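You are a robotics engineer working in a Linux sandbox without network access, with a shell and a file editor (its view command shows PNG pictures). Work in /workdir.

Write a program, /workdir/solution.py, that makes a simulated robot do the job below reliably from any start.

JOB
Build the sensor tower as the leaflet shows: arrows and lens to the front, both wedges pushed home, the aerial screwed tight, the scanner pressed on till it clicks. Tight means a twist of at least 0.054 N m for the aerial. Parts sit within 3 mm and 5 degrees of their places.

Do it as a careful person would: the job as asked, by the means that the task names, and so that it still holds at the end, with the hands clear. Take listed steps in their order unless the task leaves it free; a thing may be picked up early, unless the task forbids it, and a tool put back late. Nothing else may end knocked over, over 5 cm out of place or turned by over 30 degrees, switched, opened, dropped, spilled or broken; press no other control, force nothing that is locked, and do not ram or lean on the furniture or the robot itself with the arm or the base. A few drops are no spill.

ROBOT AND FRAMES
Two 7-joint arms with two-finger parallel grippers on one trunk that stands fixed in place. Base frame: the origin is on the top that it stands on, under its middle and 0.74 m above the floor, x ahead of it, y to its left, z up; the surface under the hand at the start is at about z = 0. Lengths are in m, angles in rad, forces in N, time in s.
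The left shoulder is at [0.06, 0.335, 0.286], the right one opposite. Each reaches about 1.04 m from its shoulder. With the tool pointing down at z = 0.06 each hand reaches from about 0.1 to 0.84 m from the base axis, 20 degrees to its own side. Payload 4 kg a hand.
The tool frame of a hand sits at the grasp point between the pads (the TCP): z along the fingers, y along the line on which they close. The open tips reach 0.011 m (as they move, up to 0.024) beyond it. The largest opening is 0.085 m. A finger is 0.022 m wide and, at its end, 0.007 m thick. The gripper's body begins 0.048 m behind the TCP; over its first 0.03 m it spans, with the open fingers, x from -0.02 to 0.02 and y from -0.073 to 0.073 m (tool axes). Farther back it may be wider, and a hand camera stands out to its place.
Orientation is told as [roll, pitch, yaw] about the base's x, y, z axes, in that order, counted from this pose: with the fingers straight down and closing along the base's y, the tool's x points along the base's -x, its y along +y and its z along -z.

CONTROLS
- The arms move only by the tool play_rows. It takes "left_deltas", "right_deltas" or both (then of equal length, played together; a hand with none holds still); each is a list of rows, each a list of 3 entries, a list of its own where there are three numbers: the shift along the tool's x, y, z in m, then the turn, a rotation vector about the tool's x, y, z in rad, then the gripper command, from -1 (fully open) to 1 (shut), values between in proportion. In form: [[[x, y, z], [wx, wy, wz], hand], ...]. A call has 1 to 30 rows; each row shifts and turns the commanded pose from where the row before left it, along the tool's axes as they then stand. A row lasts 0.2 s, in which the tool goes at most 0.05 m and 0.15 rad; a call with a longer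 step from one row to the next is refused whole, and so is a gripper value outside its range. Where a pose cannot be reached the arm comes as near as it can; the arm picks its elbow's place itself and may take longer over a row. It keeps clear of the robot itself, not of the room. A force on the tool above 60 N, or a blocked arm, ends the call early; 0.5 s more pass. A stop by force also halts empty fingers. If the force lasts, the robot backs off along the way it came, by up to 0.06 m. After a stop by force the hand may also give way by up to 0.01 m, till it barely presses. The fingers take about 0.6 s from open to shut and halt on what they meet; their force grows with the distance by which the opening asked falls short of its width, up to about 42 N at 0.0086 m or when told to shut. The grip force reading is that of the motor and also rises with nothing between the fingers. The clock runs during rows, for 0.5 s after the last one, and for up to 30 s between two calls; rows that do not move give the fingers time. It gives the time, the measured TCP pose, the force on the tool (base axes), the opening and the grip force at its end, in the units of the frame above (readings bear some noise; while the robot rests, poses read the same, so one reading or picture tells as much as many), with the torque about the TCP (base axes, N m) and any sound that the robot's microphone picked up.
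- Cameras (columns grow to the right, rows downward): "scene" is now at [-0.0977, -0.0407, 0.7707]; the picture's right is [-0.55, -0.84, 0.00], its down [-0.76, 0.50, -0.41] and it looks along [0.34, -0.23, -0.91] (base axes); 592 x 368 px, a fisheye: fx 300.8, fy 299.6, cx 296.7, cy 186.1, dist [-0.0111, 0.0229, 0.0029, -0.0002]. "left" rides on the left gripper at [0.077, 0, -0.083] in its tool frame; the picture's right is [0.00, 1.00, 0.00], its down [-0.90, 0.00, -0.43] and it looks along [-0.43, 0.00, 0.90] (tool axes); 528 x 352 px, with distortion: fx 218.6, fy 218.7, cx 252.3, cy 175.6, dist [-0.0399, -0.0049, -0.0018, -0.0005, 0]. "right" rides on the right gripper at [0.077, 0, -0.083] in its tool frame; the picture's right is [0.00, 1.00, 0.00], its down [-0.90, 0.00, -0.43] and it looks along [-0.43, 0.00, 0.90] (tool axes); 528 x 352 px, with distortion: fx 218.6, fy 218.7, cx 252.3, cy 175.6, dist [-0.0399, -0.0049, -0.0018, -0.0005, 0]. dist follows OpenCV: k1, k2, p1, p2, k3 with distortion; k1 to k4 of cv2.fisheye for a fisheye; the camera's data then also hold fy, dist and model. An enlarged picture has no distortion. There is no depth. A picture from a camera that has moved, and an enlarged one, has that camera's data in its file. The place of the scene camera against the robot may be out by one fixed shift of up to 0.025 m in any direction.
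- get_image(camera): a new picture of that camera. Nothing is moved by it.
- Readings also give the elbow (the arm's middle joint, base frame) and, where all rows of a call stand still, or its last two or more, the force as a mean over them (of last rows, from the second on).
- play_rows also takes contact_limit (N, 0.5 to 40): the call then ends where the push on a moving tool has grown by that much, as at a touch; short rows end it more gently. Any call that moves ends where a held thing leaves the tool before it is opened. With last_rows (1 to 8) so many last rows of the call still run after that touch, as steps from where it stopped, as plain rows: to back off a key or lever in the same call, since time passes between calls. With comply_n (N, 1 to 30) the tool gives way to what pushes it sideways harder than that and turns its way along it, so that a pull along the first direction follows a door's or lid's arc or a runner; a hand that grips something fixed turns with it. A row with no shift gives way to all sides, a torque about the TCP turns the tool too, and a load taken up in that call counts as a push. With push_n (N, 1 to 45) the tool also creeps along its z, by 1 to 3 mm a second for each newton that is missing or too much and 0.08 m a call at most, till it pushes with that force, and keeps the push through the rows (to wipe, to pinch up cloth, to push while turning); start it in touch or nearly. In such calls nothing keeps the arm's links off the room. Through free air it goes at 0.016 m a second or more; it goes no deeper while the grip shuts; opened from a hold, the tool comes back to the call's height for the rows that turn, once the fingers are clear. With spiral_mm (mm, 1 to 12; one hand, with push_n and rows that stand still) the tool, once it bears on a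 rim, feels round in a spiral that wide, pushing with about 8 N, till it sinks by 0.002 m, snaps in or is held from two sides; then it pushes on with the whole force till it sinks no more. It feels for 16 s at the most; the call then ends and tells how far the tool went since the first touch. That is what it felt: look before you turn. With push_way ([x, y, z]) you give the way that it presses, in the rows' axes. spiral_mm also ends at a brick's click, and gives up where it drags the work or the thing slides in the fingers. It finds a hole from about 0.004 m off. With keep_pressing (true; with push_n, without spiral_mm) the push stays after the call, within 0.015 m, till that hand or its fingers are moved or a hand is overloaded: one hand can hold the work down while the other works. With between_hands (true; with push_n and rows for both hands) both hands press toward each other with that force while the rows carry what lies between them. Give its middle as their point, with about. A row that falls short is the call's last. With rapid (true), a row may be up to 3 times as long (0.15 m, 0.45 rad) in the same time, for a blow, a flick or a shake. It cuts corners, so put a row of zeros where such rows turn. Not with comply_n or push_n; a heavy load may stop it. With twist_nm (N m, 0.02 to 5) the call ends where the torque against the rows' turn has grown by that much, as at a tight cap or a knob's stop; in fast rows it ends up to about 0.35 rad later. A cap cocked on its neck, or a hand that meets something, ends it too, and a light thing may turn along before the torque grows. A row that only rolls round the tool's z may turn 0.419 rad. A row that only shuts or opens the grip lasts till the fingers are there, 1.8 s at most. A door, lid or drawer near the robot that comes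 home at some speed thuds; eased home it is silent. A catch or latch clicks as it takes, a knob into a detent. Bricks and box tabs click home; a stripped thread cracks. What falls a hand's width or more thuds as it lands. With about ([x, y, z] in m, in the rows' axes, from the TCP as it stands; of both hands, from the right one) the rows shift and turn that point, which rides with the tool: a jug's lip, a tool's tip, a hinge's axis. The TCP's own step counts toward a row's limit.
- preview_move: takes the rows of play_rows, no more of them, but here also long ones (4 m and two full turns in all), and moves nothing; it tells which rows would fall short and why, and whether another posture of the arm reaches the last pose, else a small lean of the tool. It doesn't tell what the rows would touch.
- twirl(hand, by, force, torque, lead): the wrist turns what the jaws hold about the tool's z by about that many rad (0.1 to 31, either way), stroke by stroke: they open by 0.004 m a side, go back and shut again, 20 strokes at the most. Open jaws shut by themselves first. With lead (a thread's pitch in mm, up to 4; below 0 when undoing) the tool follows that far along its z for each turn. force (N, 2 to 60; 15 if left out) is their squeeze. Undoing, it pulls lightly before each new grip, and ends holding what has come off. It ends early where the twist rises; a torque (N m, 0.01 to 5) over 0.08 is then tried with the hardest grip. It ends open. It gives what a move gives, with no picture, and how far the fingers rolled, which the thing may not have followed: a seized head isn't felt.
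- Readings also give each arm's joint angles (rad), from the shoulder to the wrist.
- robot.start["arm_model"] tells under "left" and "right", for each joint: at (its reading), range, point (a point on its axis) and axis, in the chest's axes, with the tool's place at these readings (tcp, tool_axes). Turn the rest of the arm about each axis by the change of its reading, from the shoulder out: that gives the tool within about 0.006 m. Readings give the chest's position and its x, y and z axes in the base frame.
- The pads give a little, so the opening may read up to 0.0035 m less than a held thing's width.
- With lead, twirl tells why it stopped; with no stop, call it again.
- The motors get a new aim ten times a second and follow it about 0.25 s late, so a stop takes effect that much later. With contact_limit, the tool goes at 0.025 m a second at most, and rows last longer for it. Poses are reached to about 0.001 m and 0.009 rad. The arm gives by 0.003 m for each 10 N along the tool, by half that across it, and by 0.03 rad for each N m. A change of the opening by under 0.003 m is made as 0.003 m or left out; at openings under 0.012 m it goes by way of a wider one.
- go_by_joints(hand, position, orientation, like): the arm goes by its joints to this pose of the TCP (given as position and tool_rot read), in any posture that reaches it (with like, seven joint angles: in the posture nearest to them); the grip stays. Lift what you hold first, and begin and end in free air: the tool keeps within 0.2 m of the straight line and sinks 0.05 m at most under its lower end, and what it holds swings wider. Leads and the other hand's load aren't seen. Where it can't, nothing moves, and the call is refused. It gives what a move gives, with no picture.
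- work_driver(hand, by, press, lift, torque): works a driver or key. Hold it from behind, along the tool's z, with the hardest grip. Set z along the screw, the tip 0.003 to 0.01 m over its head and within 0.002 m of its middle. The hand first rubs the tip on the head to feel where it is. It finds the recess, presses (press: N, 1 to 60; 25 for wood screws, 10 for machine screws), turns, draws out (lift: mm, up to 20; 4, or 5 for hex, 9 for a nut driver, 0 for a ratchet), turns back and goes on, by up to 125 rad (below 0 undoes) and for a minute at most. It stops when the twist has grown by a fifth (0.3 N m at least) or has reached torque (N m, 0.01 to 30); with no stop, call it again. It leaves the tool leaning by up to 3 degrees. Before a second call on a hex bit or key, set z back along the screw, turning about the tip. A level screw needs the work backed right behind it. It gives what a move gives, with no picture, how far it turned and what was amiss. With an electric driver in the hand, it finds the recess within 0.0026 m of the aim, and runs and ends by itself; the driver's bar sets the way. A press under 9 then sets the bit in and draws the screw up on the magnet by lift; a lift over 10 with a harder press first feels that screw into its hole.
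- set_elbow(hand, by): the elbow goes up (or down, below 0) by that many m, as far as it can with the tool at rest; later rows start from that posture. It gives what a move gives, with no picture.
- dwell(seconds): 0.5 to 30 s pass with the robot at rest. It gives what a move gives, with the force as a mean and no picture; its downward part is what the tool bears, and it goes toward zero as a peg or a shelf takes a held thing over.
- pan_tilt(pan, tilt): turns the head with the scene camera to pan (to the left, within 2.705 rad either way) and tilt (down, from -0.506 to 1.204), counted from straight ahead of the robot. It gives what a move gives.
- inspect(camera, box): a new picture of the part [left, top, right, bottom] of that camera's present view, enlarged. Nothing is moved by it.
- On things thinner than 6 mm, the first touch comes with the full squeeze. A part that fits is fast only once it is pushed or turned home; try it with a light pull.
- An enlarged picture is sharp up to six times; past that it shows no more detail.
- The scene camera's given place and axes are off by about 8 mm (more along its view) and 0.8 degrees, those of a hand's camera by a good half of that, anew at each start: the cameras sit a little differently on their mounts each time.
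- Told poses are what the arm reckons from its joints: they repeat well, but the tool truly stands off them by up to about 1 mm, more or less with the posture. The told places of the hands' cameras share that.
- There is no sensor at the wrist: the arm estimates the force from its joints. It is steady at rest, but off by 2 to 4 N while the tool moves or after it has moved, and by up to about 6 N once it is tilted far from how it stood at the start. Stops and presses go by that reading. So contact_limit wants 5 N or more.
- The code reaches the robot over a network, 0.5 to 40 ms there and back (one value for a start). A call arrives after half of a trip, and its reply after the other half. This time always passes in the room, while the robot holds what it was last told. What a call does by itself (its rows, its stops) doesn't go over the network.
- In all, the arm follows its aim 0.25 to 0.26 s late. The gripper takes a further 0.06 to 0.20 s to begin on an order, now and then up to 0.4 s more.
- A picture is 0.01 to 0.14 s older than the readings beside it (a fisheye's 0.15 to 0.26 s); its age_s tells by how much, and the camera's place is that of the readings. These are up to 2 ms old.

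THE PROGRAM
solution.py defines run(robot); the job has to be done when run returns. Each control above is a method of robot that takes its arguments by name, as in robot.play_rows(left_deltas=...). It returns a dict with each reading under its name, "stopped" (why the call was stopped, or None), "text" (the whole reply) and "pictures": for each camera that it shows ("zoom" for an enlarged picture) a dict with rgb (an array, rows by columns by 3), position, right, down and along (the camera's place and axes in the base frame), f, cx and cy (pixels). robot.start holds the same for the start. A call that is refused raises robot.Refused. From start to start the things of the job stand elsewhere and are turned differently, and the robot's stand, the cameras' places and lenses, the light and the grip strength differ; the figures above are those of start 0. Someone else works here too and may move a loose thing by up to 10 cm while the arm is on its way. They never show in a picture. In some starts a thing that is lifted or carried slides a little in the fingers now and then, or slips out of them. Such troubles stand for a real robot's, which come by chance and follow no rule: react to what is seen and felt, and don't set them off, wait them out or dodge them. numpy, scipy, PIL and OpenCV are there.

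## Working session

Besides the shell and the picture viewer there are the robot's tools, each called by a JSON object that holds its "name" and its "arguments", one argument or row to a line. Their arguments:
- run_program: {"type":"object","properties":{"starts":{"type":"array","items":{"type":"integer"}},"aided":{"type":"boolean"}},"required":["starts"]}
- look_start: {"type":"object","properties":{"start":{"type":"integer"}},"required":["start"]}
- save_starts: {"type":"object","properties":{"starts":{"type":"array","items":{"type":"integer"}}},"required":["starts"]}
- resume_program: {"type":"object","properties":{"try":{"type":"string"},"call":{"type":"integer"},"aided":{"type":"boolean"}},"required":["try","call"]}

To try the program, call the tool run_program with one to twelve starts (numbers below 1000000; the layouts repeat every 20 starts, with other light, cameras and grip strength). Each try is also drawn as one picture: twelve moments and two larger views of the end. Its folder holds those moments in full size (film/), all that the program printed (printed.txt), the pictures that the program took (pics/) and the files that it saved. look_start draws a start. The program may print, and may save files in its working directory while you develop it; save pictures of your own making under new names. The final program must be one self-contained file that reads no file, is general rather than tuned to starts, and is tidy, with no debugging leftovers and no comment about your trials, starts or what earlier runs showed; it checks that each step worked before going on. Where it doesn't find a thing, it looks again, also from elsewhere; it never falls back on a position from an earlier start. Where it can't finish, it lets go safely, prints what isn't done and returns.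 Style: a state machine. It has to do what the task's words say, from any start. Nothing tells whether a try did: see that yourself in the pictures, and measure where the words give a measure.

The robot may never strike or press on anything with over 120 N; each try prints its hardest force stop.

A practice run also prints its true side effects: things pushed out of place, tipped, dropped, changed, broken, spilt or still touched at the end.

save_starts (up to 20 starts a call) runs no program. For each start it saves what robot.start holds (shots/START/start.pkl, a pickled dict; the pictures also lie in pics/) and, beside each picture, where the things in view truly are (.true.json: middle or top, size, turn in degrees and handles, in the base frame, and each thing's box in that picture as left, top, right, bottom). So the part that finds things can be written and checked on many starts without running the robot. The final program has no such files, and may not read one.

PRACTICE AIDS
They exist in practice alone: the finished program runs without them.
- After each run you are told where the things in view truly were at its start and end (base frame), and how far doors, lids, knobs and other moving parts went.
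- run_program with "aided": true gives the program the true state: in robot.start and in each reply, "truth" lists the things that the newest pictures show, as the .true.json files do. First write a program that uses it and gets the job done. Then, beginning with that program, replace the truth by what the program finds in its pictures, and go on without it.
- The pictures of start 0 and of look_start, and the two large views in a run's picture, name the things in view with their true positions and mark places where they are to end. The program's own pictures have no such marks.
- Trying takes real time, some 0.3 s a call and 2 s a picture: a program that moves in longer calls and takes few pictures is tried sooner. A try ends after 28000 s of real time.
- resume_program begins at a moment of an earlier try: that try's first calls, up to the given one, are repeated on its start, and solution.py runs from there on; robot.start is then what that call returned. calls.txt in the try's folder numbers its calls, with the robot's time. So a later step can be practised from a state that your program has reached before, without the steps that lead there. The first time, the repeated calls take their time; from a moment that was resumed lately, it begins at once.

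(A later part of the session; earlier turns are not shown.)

```bash
cd /workdir; cat dev/g_job.py
```

```text
# ---------------------------------------------------------------- the job

TOUCH = 7  # the push, in N, that counts as a touch
SEATED = 0.0015  # how near to its seat a part has to come before it is let go
TWIST, PITCH = 0.08, 1.0  # the aerial's torque in N m, and its thread in mm
PATIENCE = 12  # how many mishaps are borne with one part; putting it down counts as half of one


class Job:
    """The state machine: each state is a method that returns the next state, or None at the end."""

    def __init__(self, robot):
        self.link = Link(robot)
        self.arms = [Arm(self.link, name) for name in ("left", "right")]
        self.world = World(self.arms)
        self.sight = Sight(self.link, self.world)
        self.arm = None  # the arm that isn't parked
        self.part = self.plan = self.tool = self.goal = None
        self.hold = None  # the pose of the part in the tool frame while it is held
        self.mishaps, self.inspected = collections.Counter(), False

    def run(self):
        state = self.begin
        state = resumed(self) or state  #DBG
        while state:
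            trace_state(self, state)  #DBG
            try:
                state = state()
            except Exception as trouble:
                print(f"{state.__name__}: {trouble}")
                note("!!", trouble); trace_trouble(self, trouble)  #DBG
                self.mishaps[self.part] += 1
                if state in (self.give_up, self.park):
                    state = self.report
                else:
                    state = self.recover if self.mishaps[self.part] <= PATIENCE else self.give_up

    # ---- moves that the states share

    def swing(self, arm, q, splits=3):
        try:
            arrived = arm.swing(q)
        except self.link.robot.Refused:
            if not splits:
                raise
            self.swing(arm, (arm.q + q) / 2, splits - 1)
            return self.swing(arm, q, splits - 1)
        if not arrived:
            raise Trouble(f"the arm was stopped: {self.link.reply['stopped']}")

    def travel(self, q):
        load = [] if self.hold is None else [(self.part.shape, self.hold)]
        path = None if q is None else self.world.route(self.arm, q, self.arm.gap, load and self.part, load)
        if path is None:
            raise Trouble("there is no free way")
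        for posture in path:
            self.swing(self.arm, posture)

    def use(self, arm):
        """Parks the arm in use unless it is this one."""
        if self.arm and self.arm is not arm:
            self.travel(self.arm.PARKED)
        self.arm = arm

    def ease(self, *legs, limit=TOUCH):
        if not self.arm.glide(*legs, contact_limit=limit):
            raise Trouble(f"the hand was stopped: {self.link.reply['stopped']}")

    def holding(self):
        return abs(self.arm.gap - self.plan.grip.width + MM) < 0.003 and self.arm.grip == 1

    def check_hold(self):
        if not self.holding():
            raise Trouble(f"the {self.part.name} isn't in the fingers")

    def let_go(self, width):
        """Opens the fingers from this width and draws the hand back."""
        self.arm.set_gap(width + DROP_SPARE)
        self.hold = None
        self.ease((self.arm.aim @ shift(z=-HOVER), 0.005), limit=12)

    def look_round(self, centre, half):
        """Pictures of the space round this place from three sides, by the hand that gets round it best."""
        world, views = self.world, []
        rounds = [(arm, world.vantages(arm, centre, min(0.35, 0.2 + half), 3)) for arm in self.arms]
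        arm, postures = max(rounds, key=lambda pair: np.ptp([q[6] for q in pair[1]] or [0]) + (pair[0] is self.arm))
        for q in postures:
            self.use(arm)
            self.travel(q)
            if not views:
                self.sight.view_tower(arm)
            views.append(arm.look(square(*centre[:2], half, centre[2], centre[2])))
        return views

    def measure(self):
        """Looks at the held part and the tower together, and renews the goal."""
        arm, part, world = self.arm, self.part, self.world
        self.check_hold()
        seen = self.sight.held(arm, part, self.hold, self.plan.grip)
        if seen is None:
            raise Trouble(f"the {part.name} isn't seen in the hand")
        self.hold = seen
        base = self.sight.mates(arm, part, self.hold)
        if base is None:
            raise Trouble("the tower isn't where it was")
        self.goal = world.seat(part, self.goal.turn, base)

    def way(self):
        return self.goal.T[:3, :3] @ self.part.kind.way

    def short(self):
        """How far the held part still is from its seat."""
        return (self.goal.T - self.arm.T @ self.hold)[:3, 3] @ self.way()

    def lined_up(self, short):
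        """The tool's pose with the held part this far before its seat."""
        return shift(*-short * self.way()) @ self.goal.T @ inv(self.hold)

    def advance(self, limit):
        """Moves the part on towards its seat till it touches, slowly where it may meet something."""
        start, short = self.arm.aim, self.short()
        marks = [(mark + margin, step) for mark in [*self.part.kind.entries, 0.0]
                 for margin, step in ((0.005, 0.004), (-0.003, 0.001))]
        legs = []
        for left, step in marks:
            if left < min([short] + [gone for gone, _ in legs]):
                legs.append((left, step))
        self.arm.glide(*((shift(*self.way() * (short - left)) @ start, step) for left, step in legs),
                       contact_limit=limit)
        note("   advanced", round(self.short() / MM, 1), O6(self.goal.T, self.arm.T @ self.hold))  #DBG
        self.check_hold()

    def press(self, rows, force, **options):
        self.arm.stand(rows, push_n=force, push_way=(self.way() @ self.arm.T[:3, :3]).tolist(), **options)
        note("   pressed", round(self.short() / MM, 1), O6(self.goal.T, self.arm.T @ self.hold))  #DBG
        self.check_hold()

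    # ---- getting to know the workplace

    def begin(self):
        self.use(None)
        for arm in self.arms:
            self.swing(arm, arm.PARKED)
        self.world.base = None
        self.sight.face_table()
        self.sight.room()
        self.sight.survey()
        return self.calibrate

    def calibrate(self):
        """Looks at the base from several sides with each hand, to learn how the cameras sit."""
        world = self.world
        for arm in self.arms:
            self.use(arm)
            seen = []
            for q in world.vantages(arm, world.base[:3, 3], 0.3, 3):
                self.travel(q)
                view = arm.look(corners_of([(BASE, world.base)], 0.03))
                start = self.sight.roughly(view, (0.004, 0.02, 0.02)).T
                found = fit([view], world.tower(), start, [0.005] * 3 + [0.02] * 3, 0.004, [(COLUMN, HERE)])
                note("   calibrate", round(found.support, 2), P6(found.T))  #DBG
                if found.support > 0.7:
                    seen.append((view, found))
                    world.base = levelled(found.T)
            if len(seen) < 2:
                raise Trouble("the base isn't seen from the hand")
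            self.sight.calibrate_hand(arm, seen)
        self.use(None)
        self.sight.calibrate_head()
        self.sight.room()
        return self.survey

    def survey(self):
        """Looks over the table from the head, with both arms out of the way."""
        self.use(None)
        self.sight.loose_parts(self.sight.survey())
        return self.choose

    def search(self):
        """Follows the next lead to a missing part with a hand's camera. The last leads are all over the table."""
        world, part = self.world, self.part
        if not part.leads:
            part.leads = [(np.array([x, y, 0.02]), 0.15) for y in (-0.14, 0.14, -0.42, 0.42) for x in (0.25, 0.05, 0.48)]
            self.mishaps[part] += PATIENCE // 3
            if self.mishaps[part] > PATIENCE:
                raise Trouble(f"the {part.name} isn't in sight")
        centre, reach = part.leads.pop(0)
        views = self.look_round(centre, max(0.06, reach + part.shape.radius))
        score, T = self.sight.hunt(views, part, centre, reach) if len(views) > 1 else (0, None)
        if reach > CLOSE and score > LIKELY:
            part.leads.insert(0, (apply(T, part.shape.middle), CLOSE))
        if reach > CLOSE or score < PROVEN:
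            return self.search
        if world.in_place(part, T, 0.0025) and not part.kind.stop:
            part.spot, part.done = part.seat @ world.entry(part, T)[0].turn, True
        else:
            part.T = T
        part.leads, part.berth = [], None
        return self.choose

    # ---- fetching a part

    def choose(self):
        """Takes the leaflet's next step and plans it."""
        world = self.world
        part = next((part for part in world.parts if not part.done), None)
        if part is None:
            return self.park if self.inspected else self.inspect
        self.part, self.plan = part, None
        if self.mishaps[part] > PATIENCE:
            return self.give_up
        if part.T is None:
            return self.search
        self.plan = (world.direct(part, world.holds(part, part.kind.grips, self.arm))
                     or world.staged(part, world.holds(part, part.kind.all_grips, self.arm)))
        if self.plan is None:
            return self.shove
        self.goal = self.plan.goal
        return self.approach

    def shove(self):
        """Pushes a part that can't be gripped where it lies towards the open."""
        part = self.part
        push = self.world.shove(part)
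        if push is None:
            raise Trouble(f"there is no way to take the {part.name}")
        arm, start, end = push
        self.use(arm)
        arm.set_gap(0)
        self.travel(self.world.posture(arm, start.T @ shift(z=-HOVER), start.swivel))
        self.ease((start.T, 0.004), (end, 0.003), (end @ shift(z=-HOVER), 0.005))
        self.mishaps[part] += 1
        part.lose(end @ inv(start.T) @ part.T)
        return self.survey

    def approach(self):
        """Brings the open hand over the part and measures it from there."""
        arm, grip, pick = self.plan[:3]
        part, planned = self.part, self.part.T
        self.use(arm)
        arm.set_gap(self.world.opening(part, pick.T, grip.width)[0])
        self.travel(self.world.posture(arm, pick.T @ shift(z=-HOVER), pick.swivel))
        if not self.sight.loose(arm, part, True):
            raise Trouble(f"the {part.name} isn't where it was")
        distance, angle = apart(planned, part.T)
        self.tool = part.T @ inv(planned) @ pick.T
        gap, room = self.world.opening(part, self.tool, grip.width)
        if distance > 0.015 or angle > 15 * DEG or room < 0 or gap < arm.gap - 0.005:
            self.mishaps[part] += 0.5
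            return self.choose
        return self.grasp

    def grasp(self):
        arm, part, nominal = self.arm, self.part, inv(self.tool) @ self.part.T
        arm.glide((self.tool @ shift(z=-HOVER), 0.01))
        self.ease((self.tool @ shift(z=-0.03), 0.005), (self.tool, 0.003))
        if not self.sight.loose(arm, part, False):
            raise Trouble(f"the {part.name} isn't between the fingers")
        arm.glide((part.T @ inv(nominal), 0.002))
        arm.set_gap(0)
        self.check_hold()
        x, _, z, _, pitch, _ = offset(arm.T, part.T @ inv(nominal))
        self.hold = pose((x, 0, z), (0, pitch, 0)) @ inv(self.plan.grip.T)
        part.T = part.berth = None
        goal, short = self.world.entry(part, arm.T @ self.hold)
        if short > part.kind.entries[0] + 0.003:
            return self.lift
        self.goal = goal
        self.measure()
        return self.slide_in if part.shape is WEDGE else self.sink

    def lift(self):
        self.ease((shift(z=LIFT) @ self.arm.aim, 0.004), limit=15)
        return self.carry

    def carry(self):
        self.check_hold()
        self.travel(self.world.posture(self.arm, self.goal.over @ inv(self.hold), self.plan.place.swivel))
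        return self.set_down if self.goal.turn is None else self.lower

    def set_down(self):
        """Puts the part on the table, to be taken anew."""
        arm, part = self.arm, self.part
        self.check_hold()
        self.mishaps[part] += 0.5
        seen = self.sight.held(arm, part, self.hold, self.plan.grip)
        tool = self.goal.T @ inv(self.hold if seen is None else seen)
        arm.glide((shift(z=0.008) @ tool, 0.005), (shift(z=-0.003) @ tool, 0.001), contact_limit=TOUCH)
        part.T = self.goal.T
        self.let_go(self.plan.grip.width)
        return self.choose

    # ---- building it in

    def lower(self):
        """Brings the part from above the tower to just before where it goes in."""
        self.measure()
        self.arm.glide((self.goal.over @ inv(self.hold), 0.005))
        self.ease((self.goal.near @ inv(self.hold), 0.005))
        self.measure()
        self.arm.glide((self.goal.near @ inv(self.hold), 0.002))
        return self.slide_in if self.part.shape is WEDGE else self.sink

    def arrived(self):
        """Whether the held part has gone in as far as it goes by just sinking."""
        if self.short() > self.part.kind.stop + SEATED:
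            self.measure()
        return self.short() < self.part.kind.stop + SEATED

    def sink(self):
        """Lowers the part onto its seat. Where it catches, it is pushed, felt into place, and tried a little aside."""
        steps = (lambda: self.advance(8), lambda: self.press(3, 10), lambda: self.press(5, 10, spiral_mm=3))
        for x, y in ((0, 0), (1, 0), (-1, 0), (0, 1), (0, -1), (0, 0)):
            for step in steps if x == y else steps[:2]:
                step()
                if self.arrived():
                    return {AERIAL: self.screw_on, SCANNER: self.press_on}.get(self.part.shape, self.release)
            self.arm.glide((shift(x * MM, y * MM) @ self.lined_up(self.short() + 0.003), 0.002))
        raise Trouble(f"the {self.part.name} doesn't go in")

    def slide_in(self):
        """Starts a wedge through its tab. The light tower would slide along unfelt, so this goes by sight."""
        stop = self.part.kind.stop
        if self.short() > stop:
            self.arm.glide((shift(z=0.8 * MM) @ self.lined_up(stop), 0.002), contact_limit=10)
            self.measure()
        note("   slid", round(self.short() / MM, 1), O6(self.goal.T, self.arm.T @ self.hold))  #DBG
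        if self.short() > stop + 0.003:
            raise Trouble(f"the {self.part.name} doesn't go in")
        return self.release

    def screw_on(self):
        """Twirls the aerial till it is tight at a fresh grip, too."""
        arm, part = self.arm, self.part
        self.hold, part.T = None, self.goal.T
        for _ in range(5):
            reply = self.link.call("twirl", hand=arm.name, by=28.0, force=20, torque=TWIST, lead=PITCH)
            arm.aim, arm.grip = arm.T, 1 - 2 * arm.gap / FULL_GAP
            if arm.gap < self.plan.grip.width / 2:
                break
            if "twist" in str(reply["stopped"]) and reply["fingers rolled"] < 1.5:
                return self.release
        raise Trouble(f"the {part.name} doesn't get tight")

    def press_on(self):
        """Presses the scanner on its boss, harder and harder, till it clicks."""
        for force in (15, 20, 24, 28, 33, 38):
            if not self.link.clicked:
                self.press(6, force)
        if not self.link.clicked:
            raise Trouble(f"the {self.part.name} doesn't click")
        return self.release

    def release(self):
        part = self.part
        part.spot, part.T, part.berth = part.seat @ self.goal.turn, None, None
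        if part.shape is WEDGE:
            part.spot = part.seat @ shift(x=max(0.0, self.short()))
        self.let_go(self.plan.grip.width)
        return self.pinch if part.shape is WEDGE else self.verify

    def pinch(self):
        """Squeezes a wedge's head against its tab: that pushes it home without pushing the tower."""
        world, part = self.world, self.part
        gap = PINCHES[0].width + 2 * apart(part.seat, part.spot)[0] + 0.012
        picks = [(arm, grip, stop) for arm in self.arms
                 for grip, stop in world.picks(part, world.base @ part.seat, arm, PINCHES)
                 if world.hand_room(line(stop.T, stop.T @ shift(z=-HOVER)), [gap], part) > 0]
        if not picks:
            raise Trouble(f"there is no way to push the {part.name} home")
        arm, grip, stop = min(picks, key=lambda pick: 10 * lean_of(pick[2].T @ DOWN) + 3 * (pick[0] is not self.arm)
                              + np.abs(pick[2].q - pick[0].q).max())
        self.use(arm)
        arm.set_gap(gap)
        self.travel(world.posture(arm, stop.T @ shift(z=-0.05), stop.swivel))
        self.sight.view_tower(arm)
        tool = world.base @ part.seat @ grip.T
        arm.glide((tool @ shift(z=-0.05), 0.005))
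        self.ease((tool, 0.003))
        arm.set_gap(0)
        if abs(arm.gap - grip.width) > 1.2 * MM:
            raise Trouble(f"the {part.name} isn't home")
        part.spot = part.seat
        self.let_go(grip.width + 0.004)
        return self.verify

    def verify(self):
        """Checks with the hand clear that the part sits in its place; in doubt, from several sides."""
        part, sight = self.part, self.sight
        if not (sight.sits([sight.view_tower(self.arm)], part) or sight.sits(self.round_tower(), part)):
            raise Trouble(f"the {part.name} isn't in its place")
        part.done = True
        return self.choose

    def round_tower(self):
        return self.look_round(apply(self.world.base, (0, 0, 0.1)), 0.1)

    # ---- mishaps and the end

    def recover(self):
        """Gets the hand clear after a mishap. A part that doesn't stay in the hand has to be found anew."""
        arm, part, world = self.arm, self.part, self.world
        if part is None:
            return self.begin
        if self.plan:
            part.doubts[self.plan.arm, self.plan.grip] += 1
        last = part.T if part.spot is None else world.base @ part.spot
        if self.hold is not None:
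            last = arm.T @ self.hold
            if self.holding() and world.entry(part, last)[1] > part.kind.entries[0] - 0.003:
                return self.withdraw
        near = arm and (self.hold is not None or world.hand_room([arm.T], [arm.gap]) < 0.02)
        if last is not None:
            part.lose(last)
        if near:
            self.let_go(arm.gap if arm.grip == 1 else arm.gap - DROP_SPARE)
        return self.survey

    def withdraw(self):
        """Takes the held part away from the tower, finds that again and plans anew."""
        arm, part, world, grip = self.arm, self.part, self.world, self.plan.grip
        held = arm.aim @ self.hold
        if self.goal.turn is not None and apart(held, self.goal.T)[0] < 0.1:
            out = shift(*self.way() * min(0, self.short() - part.kind.entries[0] - 0.005)) @ arm.aim
            self.ease((out, 0.003), (shift(z=self.goal.over[2, 3] + 0.02 - (out @ self.hold)[2, 3]) @ out, 0.005),
                      limit=20)
        elif held[2, 3] < 0.15:
            self.ease((shift(z=0.04) @ arm.aim, 0.004), limit=20)
        if self.goal.turn is not None and self.sight.mates(arm, part, self.hold) is None:
            self.travel(arm.PARKED)
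            self.sight.survey()
        holds = [Hold(arm, grip, Stop(arm.T, arm.q, 0.0, arm.q[None]), 0.0)]
        again = grip in part.kind.grips and part.doubts[arm, grip] % 2
        plan = again and world.direct(part, holds) or world.staged(part, holds)
        if not plan:
            raise Trouble(f"there is no place for the {part.name}")
        self.plan, self.goal = plan, plan.goal
        return self.carry

    def inspect(self):
        """Looks the top of the finished tower over."""
        self.inspected, self.plan = True, None
        views = self.round_tower()
        for self.part in self.world.parts[7:]:
            if not self.sight.sits(views, self.part):
                raise Trouble(f"the {self.part.name} isn't in its place")
        return self.park

    def give_up(self):
        """Lowers what is held till it rests on something, lets go and parks the arm."""
        if self.hold is not None and self.holding():
            drop = corners_of([(self.part.shape, self.arm.T @ self.hold)])[:, 2].min() + 0.003
            self.arm.glide((shift(z=-drop) @ self.arm.aim, 0.003), contact_limit=TOUCH)
            self.let_go(self.plan.grip.width)
        self.hold = None
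        return self.park

    def park(self):
        self.use(None)
        return self.report

    def report(self):
        left = [part.name for part in self.world.parts if not part.done]
        print("Not done: " + ", ".join(left) if left else "The tower is built.")


def run(robot):
    Job(robot).run()
```

```bash
cd /workdir; cat show.py; python show.py 028_start150 237 241 245 250 254 258 c3 x0.6
```

```text
# usage: show.py RUN view[:k,k] ...   draws the last (or given) fits on these views
import sys,os,pickle
os.environ['OFFLINE']='1'
def load_code():
    for f in ['hdr','a_geom','b_parts','c_vision','d_arm','e_world','f_sight','g_job','dbg']: exec(open(f'/workdir/dev/{f}.py').read(),globals())
load_code()
import glob
def load(run):
    return pickle.load(open(glob.glob(f'/workdir/runs/{run}*/dbg.pkl')[0],'rb'))
def view_of(D,n):
    v=[v for v in D['views'] if v['n']==n][0]; R=v['told']
    w=View(dict(rgb=v['rgb'],right=R[:3,0],down=R[:3,1],along=R[:3,2],position=R[:3,3],f=v['f'],cx=v['centre'][0],cy=v['centre'][1]),inv(R)@v['T']); w.read=v['read']; return w
def its(l): return [(eval(n),T) for n,T in l]
if __name__=='__main__':
    D=load(sys.argv[1]); ims=[]; args=sys.argv[2:]; fx=1; cols=2
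    for a in args:
        if a[0]=='x': fx=float(a[1:]); continue
        if a[0]=='c': cols=int(a[1:]); continue
        n,_,ks=a.partition(':'); n=int(n); v=view_of(D,n); F=[f for f in D['fits'] if f['n']==n]
        if ks=='-': F=[]
        elif ks: F=[F[int(k)] for k in ks.split(',')]
        else:
            b={}
            for f in F:
                k=tuple(x for x,_ in f['items'])
                if k not in b or f['support']>b[k]['support']: b[k]=f
            F=list(b.values())
        im=draw(v,[])
        for f in F:
            p,_,_,rim=v.edges(placed(its(f['items']),f['T']),its(f['hiders']),5)
            for (x,y),r in zip(v.project(p),rim): cv2.circle(im,(int(((x+.5)*2-.5)*16),int(((y+.5)*2-.5)*16)),16,(0,255,0) if r else (0,0,255),-1,cv2.LINE_AA,4)
        cv2.putText(im,str(n),(10,40),0,1.2,(0,255,255),2); ims.append(im)
    tile(ims,min(cols,len(ims)),fx*.75,'/workdir/m.png')
def strip(D,n,fits,half=70,scale=3):
    """narrow crops round the held part, raw and with the given fits"""
    v=view_of(D,n); out=[]
    for f in [None]+fits:
        im=draw(v,[],scale=scale,gain=2.0)
        if f:
            p,_,_,rim=v.edges(placed(its(f['items']),f['T']),its(f['hiders']),3)
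            for (x,y),r in zip(v.project(p),rim): cv2.circle(im,(int(((x+.5)*scale-.5)*16),int(((y+.5)*scale-.5)*16)),16,(0,255,0) if r else (0,0,255),-1,cv2.LINE_AA,4)
        c=im.shape[1]//2; out.append(im[:,c-half:c+half].copy()); cv2.putText(out[-1],str(n),(5,30),0,.8,(0,255,255),2)
    return out
```

```bash
cd /workdir; cat dev/f_sight.py
```

```text
# ---------------------------------------------------------------- finding things
# A score is the likeness of the colours plus the support of the edges, 2 at best.

LIKELY, SURE, PROVEN = 0.9, 1.25, 1.55
CLOSE = 0.02  # the reach of a close look at a part that has been found


def corners_of(items, margin=0.0):
    return np.vstack([apply(T, shape.corners + margin * np.sign(shape.corners - shape.middle)) for shape, T in items])


def square(x, y, half, low=0.0, high=0.03):
    return np.array([(x + a, y + b, z) for a in (-half, half) for b in (-half, half) for z in (low, high)])


def fit_standing(view, items, T, reach, hiders):
    """Fits the items of a frame that stands on the table near T."""
    shape, first = items[0]
    centre = shift(*apply(T @ first, shape.middle)[:2])
    slack = [reach, reach, 0.5 * MM, 0.003, 0.003, min(0.3, 2 * reach / shape.radius)]
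    found = fit([view], placed(items, inv(centre) @ T), centre, slack, reach, hiders)
    return found._replace(T=found.T @ inv(centre) @ T)


def refit(view, items, T, reach, hiders):
    """The score and the pose of a frame with these items that stands near T."""
    found = fit_standing(view, items, T, reach, hiders)
    return found.support + view.likeness(placed(items, found.T), hiders), found.T


def best(scored):
    return max(scored, key=lambda pair: pair[0], default=(0.0, None))


def marked(view, shape, T, hiders):
    """How well the mark that tells a shape's way round shows at T, from -0.5 to 0.5; 0 if it can't be seen."""
    hiders = [*hiders, (shape, T)]
    if shape not in MARKS or len(view.edges([(MARKS[shape], T)], hiders)[0]) < 8:
        return 0.0
    return fit([view], [(MARKS[shape], HERE)], T, [0.3 * MM] * 3 + [1e-5] * 3, MM, hiders).support - 0.5


def right_way_round(view, items, T, hiders):
    """Fits the items near T, also turned about, and keeps the way round that suits best."""
    shape, first = items[0]
    centre = apply(T @ first, shape.middle)
    yaws = (0, 90, 180, 270) if shape in (CAMERA, BASE) else (0, 180)
    found = [refit(view, items, about(centre, yaw * DEG * UP) @ T, 0.007, hiders) for yaw in yaws]
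    marks = [marked(view, shape, P @ first, hiders) for _, P in found]
    note("   round", [round(s, 2) for s, _ in found], np.round(marks, 2))  #DBG
    marks[0] += 0.15
    return best((score + mark, (score, P)) for (score, P), mark in zip(found, marks))[1]


class Sight:
    """Keeps the world's poses up to date from the cameras."""

    def __init__(self, link, world):
        self.link, self.world = link, world
        self.head, self.mount = None, HERE

    def scene(self, points):
        view = self.link.enlarge("scene", self.head @ self.mount, self.mount, points)
        view.robot = [item for arm in self.world.arms for item in hand_at(arm.T, arm.gap)] + [(STANDS, HERE)]
        return view

    def overview(self):
        """The whole table from the head, then closer pictures that cover it."""
        squares = [(0.28, 0, 0.48)] + [(x, y, 0.2) for x in (0.07, 0.38) for y in (-0.33, 0, 0.33)]
        return [self.scene(square(*each)) for each in squares]

    # ---- from the head

    def face_table(self):
        self.link.call("pan_tilt", pan=0.0, tilt=1.204)
        self.head = self.link.enlarge("scene", HERE, HERE, None).told

    def room(self):
        """Finds the table and the leaflet on it."""
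        views, hiders = [self.scene(square(0.3, 0, 0.5))], [(COLUMN, HERE)]
        table = strongest(fit(views, [(TABLE, HERE)], shift(x, y), [0.05] * 2 + [0.01] * 4, 0.05, hiders)
                          for x in (0.15, 0.21, 0.27, 0.33) for y in (-0.12, -0.04, 0.04, 0.12))
        leaflet = strongest(fit(views, [(LEAFLET, HERE)], flat(table.T[0, 3] + x, y, 0, -90 * DEG),
                                [0.03, 0.03, 0.005, 0.005, 0.005, 0.04], 0.04, hiders)
                            for x in (0.24, 0.28) for y in np.arange(-0.24, 0.25, 0.04))
        note("room", P6(table.T), round(table.support, 2), P6(leaflet.T), round(leaflet.support, 2))  #DBG
        self.world.table, self.world.leaflet = shift(*table.T[:2, 3]), levelled(leaflet.T)

    def seek(self, views, items, others, yaws=range(0, 360, 10)):
        """The pose on the table at which the items suit any of these pictures best, or None."""
        shape, found = items[0][0], []
        for view in views:
            for _, guess in view.guesses(items, yaws, self.world.on_table, view.covered(others)):
                score, T = refit(view, items, guess, max(0.005, shape.radius / 8), others)
                if view.shows(corners_of(placed(items[:1], T))).mean() > 0.7:
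                    found.append((score, T))
        score, T = best(found)
        note("   seek", name_of(shape), sorted([round(s, 2) for s, _ in found])[::-1][:5], T is not None and P6(T))  #DBG
        return T if score > LIKELY else None

    def still_there(self, views, items, T, others):
        if T is None:
            return False
        views = [view for view in views if view.shows(corners_of(placed(items, T))).all()]
        score, seen = best(refit(view, items, T, 0.005, others) for view in views[:2])
        note("   still", name_of(items[0][0]), round(score, 2), seen is not None and O6(T, seen))  #DBG
        return score > SURE and apart(T, seen)[0] < 0.005

    def locate(self, views, items, last, others):
        """The pose of the base or the holder with its parts. Where a fallen part hides it, it keeps its last pose."""
        if self.still_there(views, items, last, others):
            return last
        if last is not None:
            T = self.seek(views[:1], items, others, yaw_of(last) / DEG + np.arange(-40, 41, 10))
            return levelled(T) if T is not None and apart(last, T)[0] < 0.15 else last
        T = self.seek(views[:1], items, others)
        if T is None:
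            raise Trouble("the base or the holder isn't in sight")
        return levelled(right_way_round(self.scene(corners_of(placed(items, T), 0.02)), items, T, others)[1])

    def survey(self):
        """Checks that the base and the holder are where they were, and looks for them if not."""
        world, views = self.world, self.overview()
        others = [(COLUMN, HERE), (LEAFLET, world.leaflet)]
        world.base = self.locate(views[:1], world.tower(), world.base, others)
        world.set_holder(self.locate(views, world.stock(), world.holder, others + placed(world.tower(), world.base)))
        return views

    def loose_parts(self, views):
        world = self.world
        parts = [part for part in world.parts if part.berth is None and part.spot is None and not part.leads]
        for part in parts:
            if not self.still_there(views[::-1], [(part.shape, HERE)], part.T, world.things(part)):
                part.T = None
        for part in sorted(parts, key=lambda part: -part.shape.radius):
            if part.T is None:
                part.T = self.seek(views[int(part.shape.radius < 0.05):], [(part.shape, HERE)], world.things(part),
                                   [0] if part.kind.round else range(0, 360, 12))

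    # ---- how the cameras sit

    def roughly(self, view, play):
        """Fits the base to a picture whose camera may be some centimetres off its told place."""
        world, hiders = self.world, [(COLUMN, HERE)]
        return strongest(fit([view], world.tower(), shift(x, y) @ world.base, [0.02, 0.02, *play, 0.05], 0.015, hiders)
                         for x, y in itertools.product(np.linspace(-0.06, 0.06, 7), repeat=2))

    def calibrate_hand(self, arm, seen):
        """Finds how the camera sits on the hand, and the base's true place, from fits of the base."""
        def misfit(x):
            mount, base = pose(x[:3], x[3:6]), flat(x[6], x[7], 0, x[8])
            rows = [x[:6] / np.repeat([0.003, 0.006], 3)]
            for view, found in seen:
                spread = np.linalg.inv(found.weight + np.eye(6)) + np.diag(np.repeat([0.5 * MM, 0.002], 3) ** 2)
                error = offset(base, view.told @ mount @ inv(view.T) @ found.T)
                rows.append(np.linalg.solve(np.linalg.cholesky(spread), error))
            return np.concatenate(rows)

        base = self.world.base
        x = least_squares(misfit, np.r_[np.zeros(6), base[:2, 3], yaw_of(base)], x_scale=0.001).x
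        arm.mount, self.world.base = pose(x[:3], x[3:6]), flat(x[6], x[7], 0, x[8])
        note("mount", arm.name, P6(arm.mount), P6(self.world.base), np.round(misfit(x), 1))  #DBG

    def calibrate_head(self):
        """Corrects the scene camera's place by the base, whose true place the hands have told."""
        world = self.world
        view = self.scene(corners_of([(BASE, world.base)], 0.05))
        found = self.roughly(view, (0.03, 0.01, 0.01))
        if found.support < 0.6:
            raise Trouble("the base isn't seen from the head")
        self.mount = inv(self.head) @ world.base @ inv(found.T) @ view.T
        note("head", P6(self.mount), round(found.support, 2))  #DBG

    # ---- from a hand

    def loose(self, arm, part, first):
        """Measures a loose part; true if it is about where it was thought to be."""
        world, items, upright = self.world, [(part.shape, HERE)], lean_of(part.T) < 0.1
        view = arm.look(corners_of([(part.shape, part.T)], 0.02))
        if part.berth is not None and first:
            score, T = refit(view, world.stock(), world.holder, 0.008, [])
            note("   holder", round(score, 2), O6(world.holder, T))  #DBG
            if score < LIKELY:
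                return False
            world.set_holder(T)
        hiders = world.things(part)
        if first and upright and len(part.kind.turns) == 1:
            score, T = right_way_round(view, items, part.T, hiders)
            score *= marked(view, part.shape, T, hiders) > -0.2
        else:
            score, T = refit(view, items, part.T, 0.007 if first and part.berth is None else 0.003, hiders)
        if part.kind.round and upright:
            T = frame(T[:3, 3], part.T[:3, :3])
        note("   loose", round(score, 2), O6(part.T, T), P6(T))  #DBG
        if score > LIKELY:
            part.T = T
        return score > LIKELY

    def held(self, arm, part, hold, grip):
        """The pose of the held part in the hand, or None. It counts as slid from `hold` only if that is clear."""
        view = arm.look(corners_of([(part.shape, arm.T @ hold)], 0.006))
        hiders, down = self.world.things(part), -view.tool[2, :3]
        pivot = view.tool @ pose(apply(inv(grip.T), grip.touch), (0, math.atan2(down[0], down[2]), 0))
        items = [(part.shape, inv(pivot) @ view.tool @ hold)]
        trace_held(view, arm, part, hold, apply(inv(grip.T), grip.touch), hiders)  #DBG

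        def attempt(fall, pitch, play):
            slack = np.array([play[0], 1.5, play[1], 0.7, play[2], 3 if part.shape is ROOF else 0.4])
            start = pivot @ pose((0, 0, fall * MM), (0, pitch * DEG, 0))
            near = fit([view], items, start, slack * np.repeat([MM, DEG], 3), 0.003, hiders)
            return fit([view], items, near.T, np.array([30, 10, 30, 0.1, 30, 1]) * 1e-7, MM, hiders)

        kept = attempt(0, 0, (0.15, 0.15, 0.15))
        slid = strongest(attempt(fall, 0, (0.3, 2, 0.15)) for fall in range(-3, 19, 3))
        found = slid if abs(offset(pivot, slid.T)[2]) > 1.5 * MM and slid.support > kept.support + 0.04 else kept
        enough = max(kept.support, slid.support) + (0.25 if part.shape is WEDGE else 0.13)
        note("      guess", round(kept.support, 2), round(slid.support, 2), O6(pivot, slid.T))  #DBG
        if enough < 0.97:
            turned = strongest(attempt(fall, pitch, (2, 3, 5)) for fall in (0, 5, 10) for pitch in range(-28, 29, 7))
            note("      turned", round(turned.support, 2), O6(pivot, turned.T))  #DBG
            found = turned if turned.support > enough else found
        note("   held", round(found.support, 2), O6(pivot, found.T))  #DBG
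        return inv(view.tool) @ found.T @ items[0][1] if max(found.support, slid.support) > 0.45 else None

    def follow_base(self, view, hiders, skip=None):
        """Renews the base's pose by this picture; true if the tower is about where it was."""
        world = self.world
        for reach in (0.005, 0.015):
            found = fit_standing(view, world.tower(skip=skip), levelled(world.base), reach, hiders)
            note("   tower", round(found.support, 2), O6(world.base, found.T))  #DBG
            if found.support > 0.68:
                world.base = found.T
                return True
        return False

    def view_tower(self, arm):
        world = self.world
        view = arm.look(corners_of(placed(world.tower(), world.base), 0.005))
        self.follow_base(view, world.around())
        return view

    def mates(self, arm, part, hold):
        """Measures the tower; gives the base's pose going by the things that take the part, or None."""
        world = self.world
        view = arm.look(corners_of(placed(world.tower(None if part.shape is ROOF else part.mates), world.base), 0.008))
        hiders = [(part.shape, view.tool @ hold), *world.around(part)]
        if not self.follow_base(view, hiders, part):
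            return None
        T = world.base
        if part.mates == ["base"]:
            return T
        mates, centre = world.tower(part.mates), shift(*part.seat[:3, 3])
        hiders += placed([item for item in world.tower(skip=part) if not any(item[1] is P for _, P in mates)], T)
        slack = [MM, MM, 0.3 * MM, 0.2 * DEG, 0.2 * DEG, DEG]
        found = fit([view], placed(mates, inv(centre)), T @ centre, slack, 0.002, hiders)
        note("   mates", round(found.support, 2), O6(T @ centre, found.T))  #DBG
        return found.T @ inv(centre)

    def weigh(self, views, part, T, play, tilt=1.0):
        """Fits the part, within `play` of T, to all these pictures at once; gives the score and the pose."""
        shape, hiders = part.shape, self.world.things(part)
        centre, swing = shift(*apply(T, shape.middle)), play / shape.radius
        items = [(shape, inv(centre) @ T)]
        centre = fit(views, items, centre, [play] * 3 + [tilt * swing] * 2 + [swing], 1.5 * play, hiders).T
        scores = []
        for view in views:
            own = fit([view], items, centre, [0.4 * MM] * 3 + [0.4 * MM / shape.radius] * 3, MM, hiders)
            likeness = view.likeness(placed(items, own.T), hiders, band=False)
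            mark = marked(view, shape, own.T @ items[0][1], hiders)
            scores.append(1.5 * own.support + 0.5 * likeness + 0.5 * mark)
        T = centre @ items[0][1]
        sunk = clearance(bare(apply(T, shape.wire)), [(ROOM, self.world.table), *hiders]) < -0.005
        return np.mean(sorted(scores)[-2:]) - sunk, T

    def sits(self, views, part):
        """Whether these pictures show a built-in part in its place."""
        score, T = self.weigh(views, part, self.world.base @ part.spot, 0.002)
        note("   sits", part.name, round(score, 2), O6(self.world.base @ part.spot, T))  #DBG
        return score > LIKELY and self.world.in_place(part, T, 0.004)

    def hunt(self, views, part, centre, reach):
        """The score and the pose of a part that lies anyhow near the centre, or on its way into the tower."""
        world, shape = self.world, part.shape
        heap = Heap(views, shape, world.things(part))
        guesses = [(T, shape.radius / 8, colour / 2) for colour, T in heap.guesses(centre, reach)]
        seat = world.base @ part.seat
        if np.linalg.norm((apply(seat, shape.middle) - centre)[:2]) < reach + 0.02:
            guesses += [(seat @ shift(*-back * part.kind.way), 0.002, 0.0)
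                        for back in np.arange(0, part.kind.entries[0] + 0.005, 0.004)]
        found = [(self.weigh(views, part, T, play), bonus) for T, play, bonus in guesses]
        found = [(score + bonus, T) for (score, T), bonus in found]
        note("   hunt", np.round(sorted([s for s, _ in found])[::-1][:8], 2), len(found))  #DBG
        score, T = best(found)
        if T is None or reach > CLOSE:
            return score, T
        twins = [T @ about(shape.middle, math.pi * axis) for axis in (np.zeros(3), *np.eye(3))]
        note("   twins", [round(self.weigh(views, part, P, 0.002)[0], 2) for P in twins])  #DBG
        score, T = best(self.weigh(views, part, P, 0.002) for P in twins)
        axes = np.vstack([T[:3, :3].T, -T[:3, :3].T])
        level = about(apply(T, shape.middle), np.cross(axes[axes[:, 2].argmax()], UP)) @ T
        finer = [self.weigh(views, part, T, 0.002), self.weigh(views, part, level, 0.002, 0.01)]
        note("   finer", [(round(s, 2), P6(P)) for s, P in finer])  #DBG
        score, T = finer[int(finer[1][0] > finer[0][0] - 0.05)]
        if part.kind.round:
            z = T[:3, 2]
            y = unit(np.cross(UP, z) if abs(z[2]) < 0.99 else np.cross(z, (1, 0, 0)))
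            T = frame(T[:3, 3], np.c_[np.cross(y, z), y, z])
        return score, T
```

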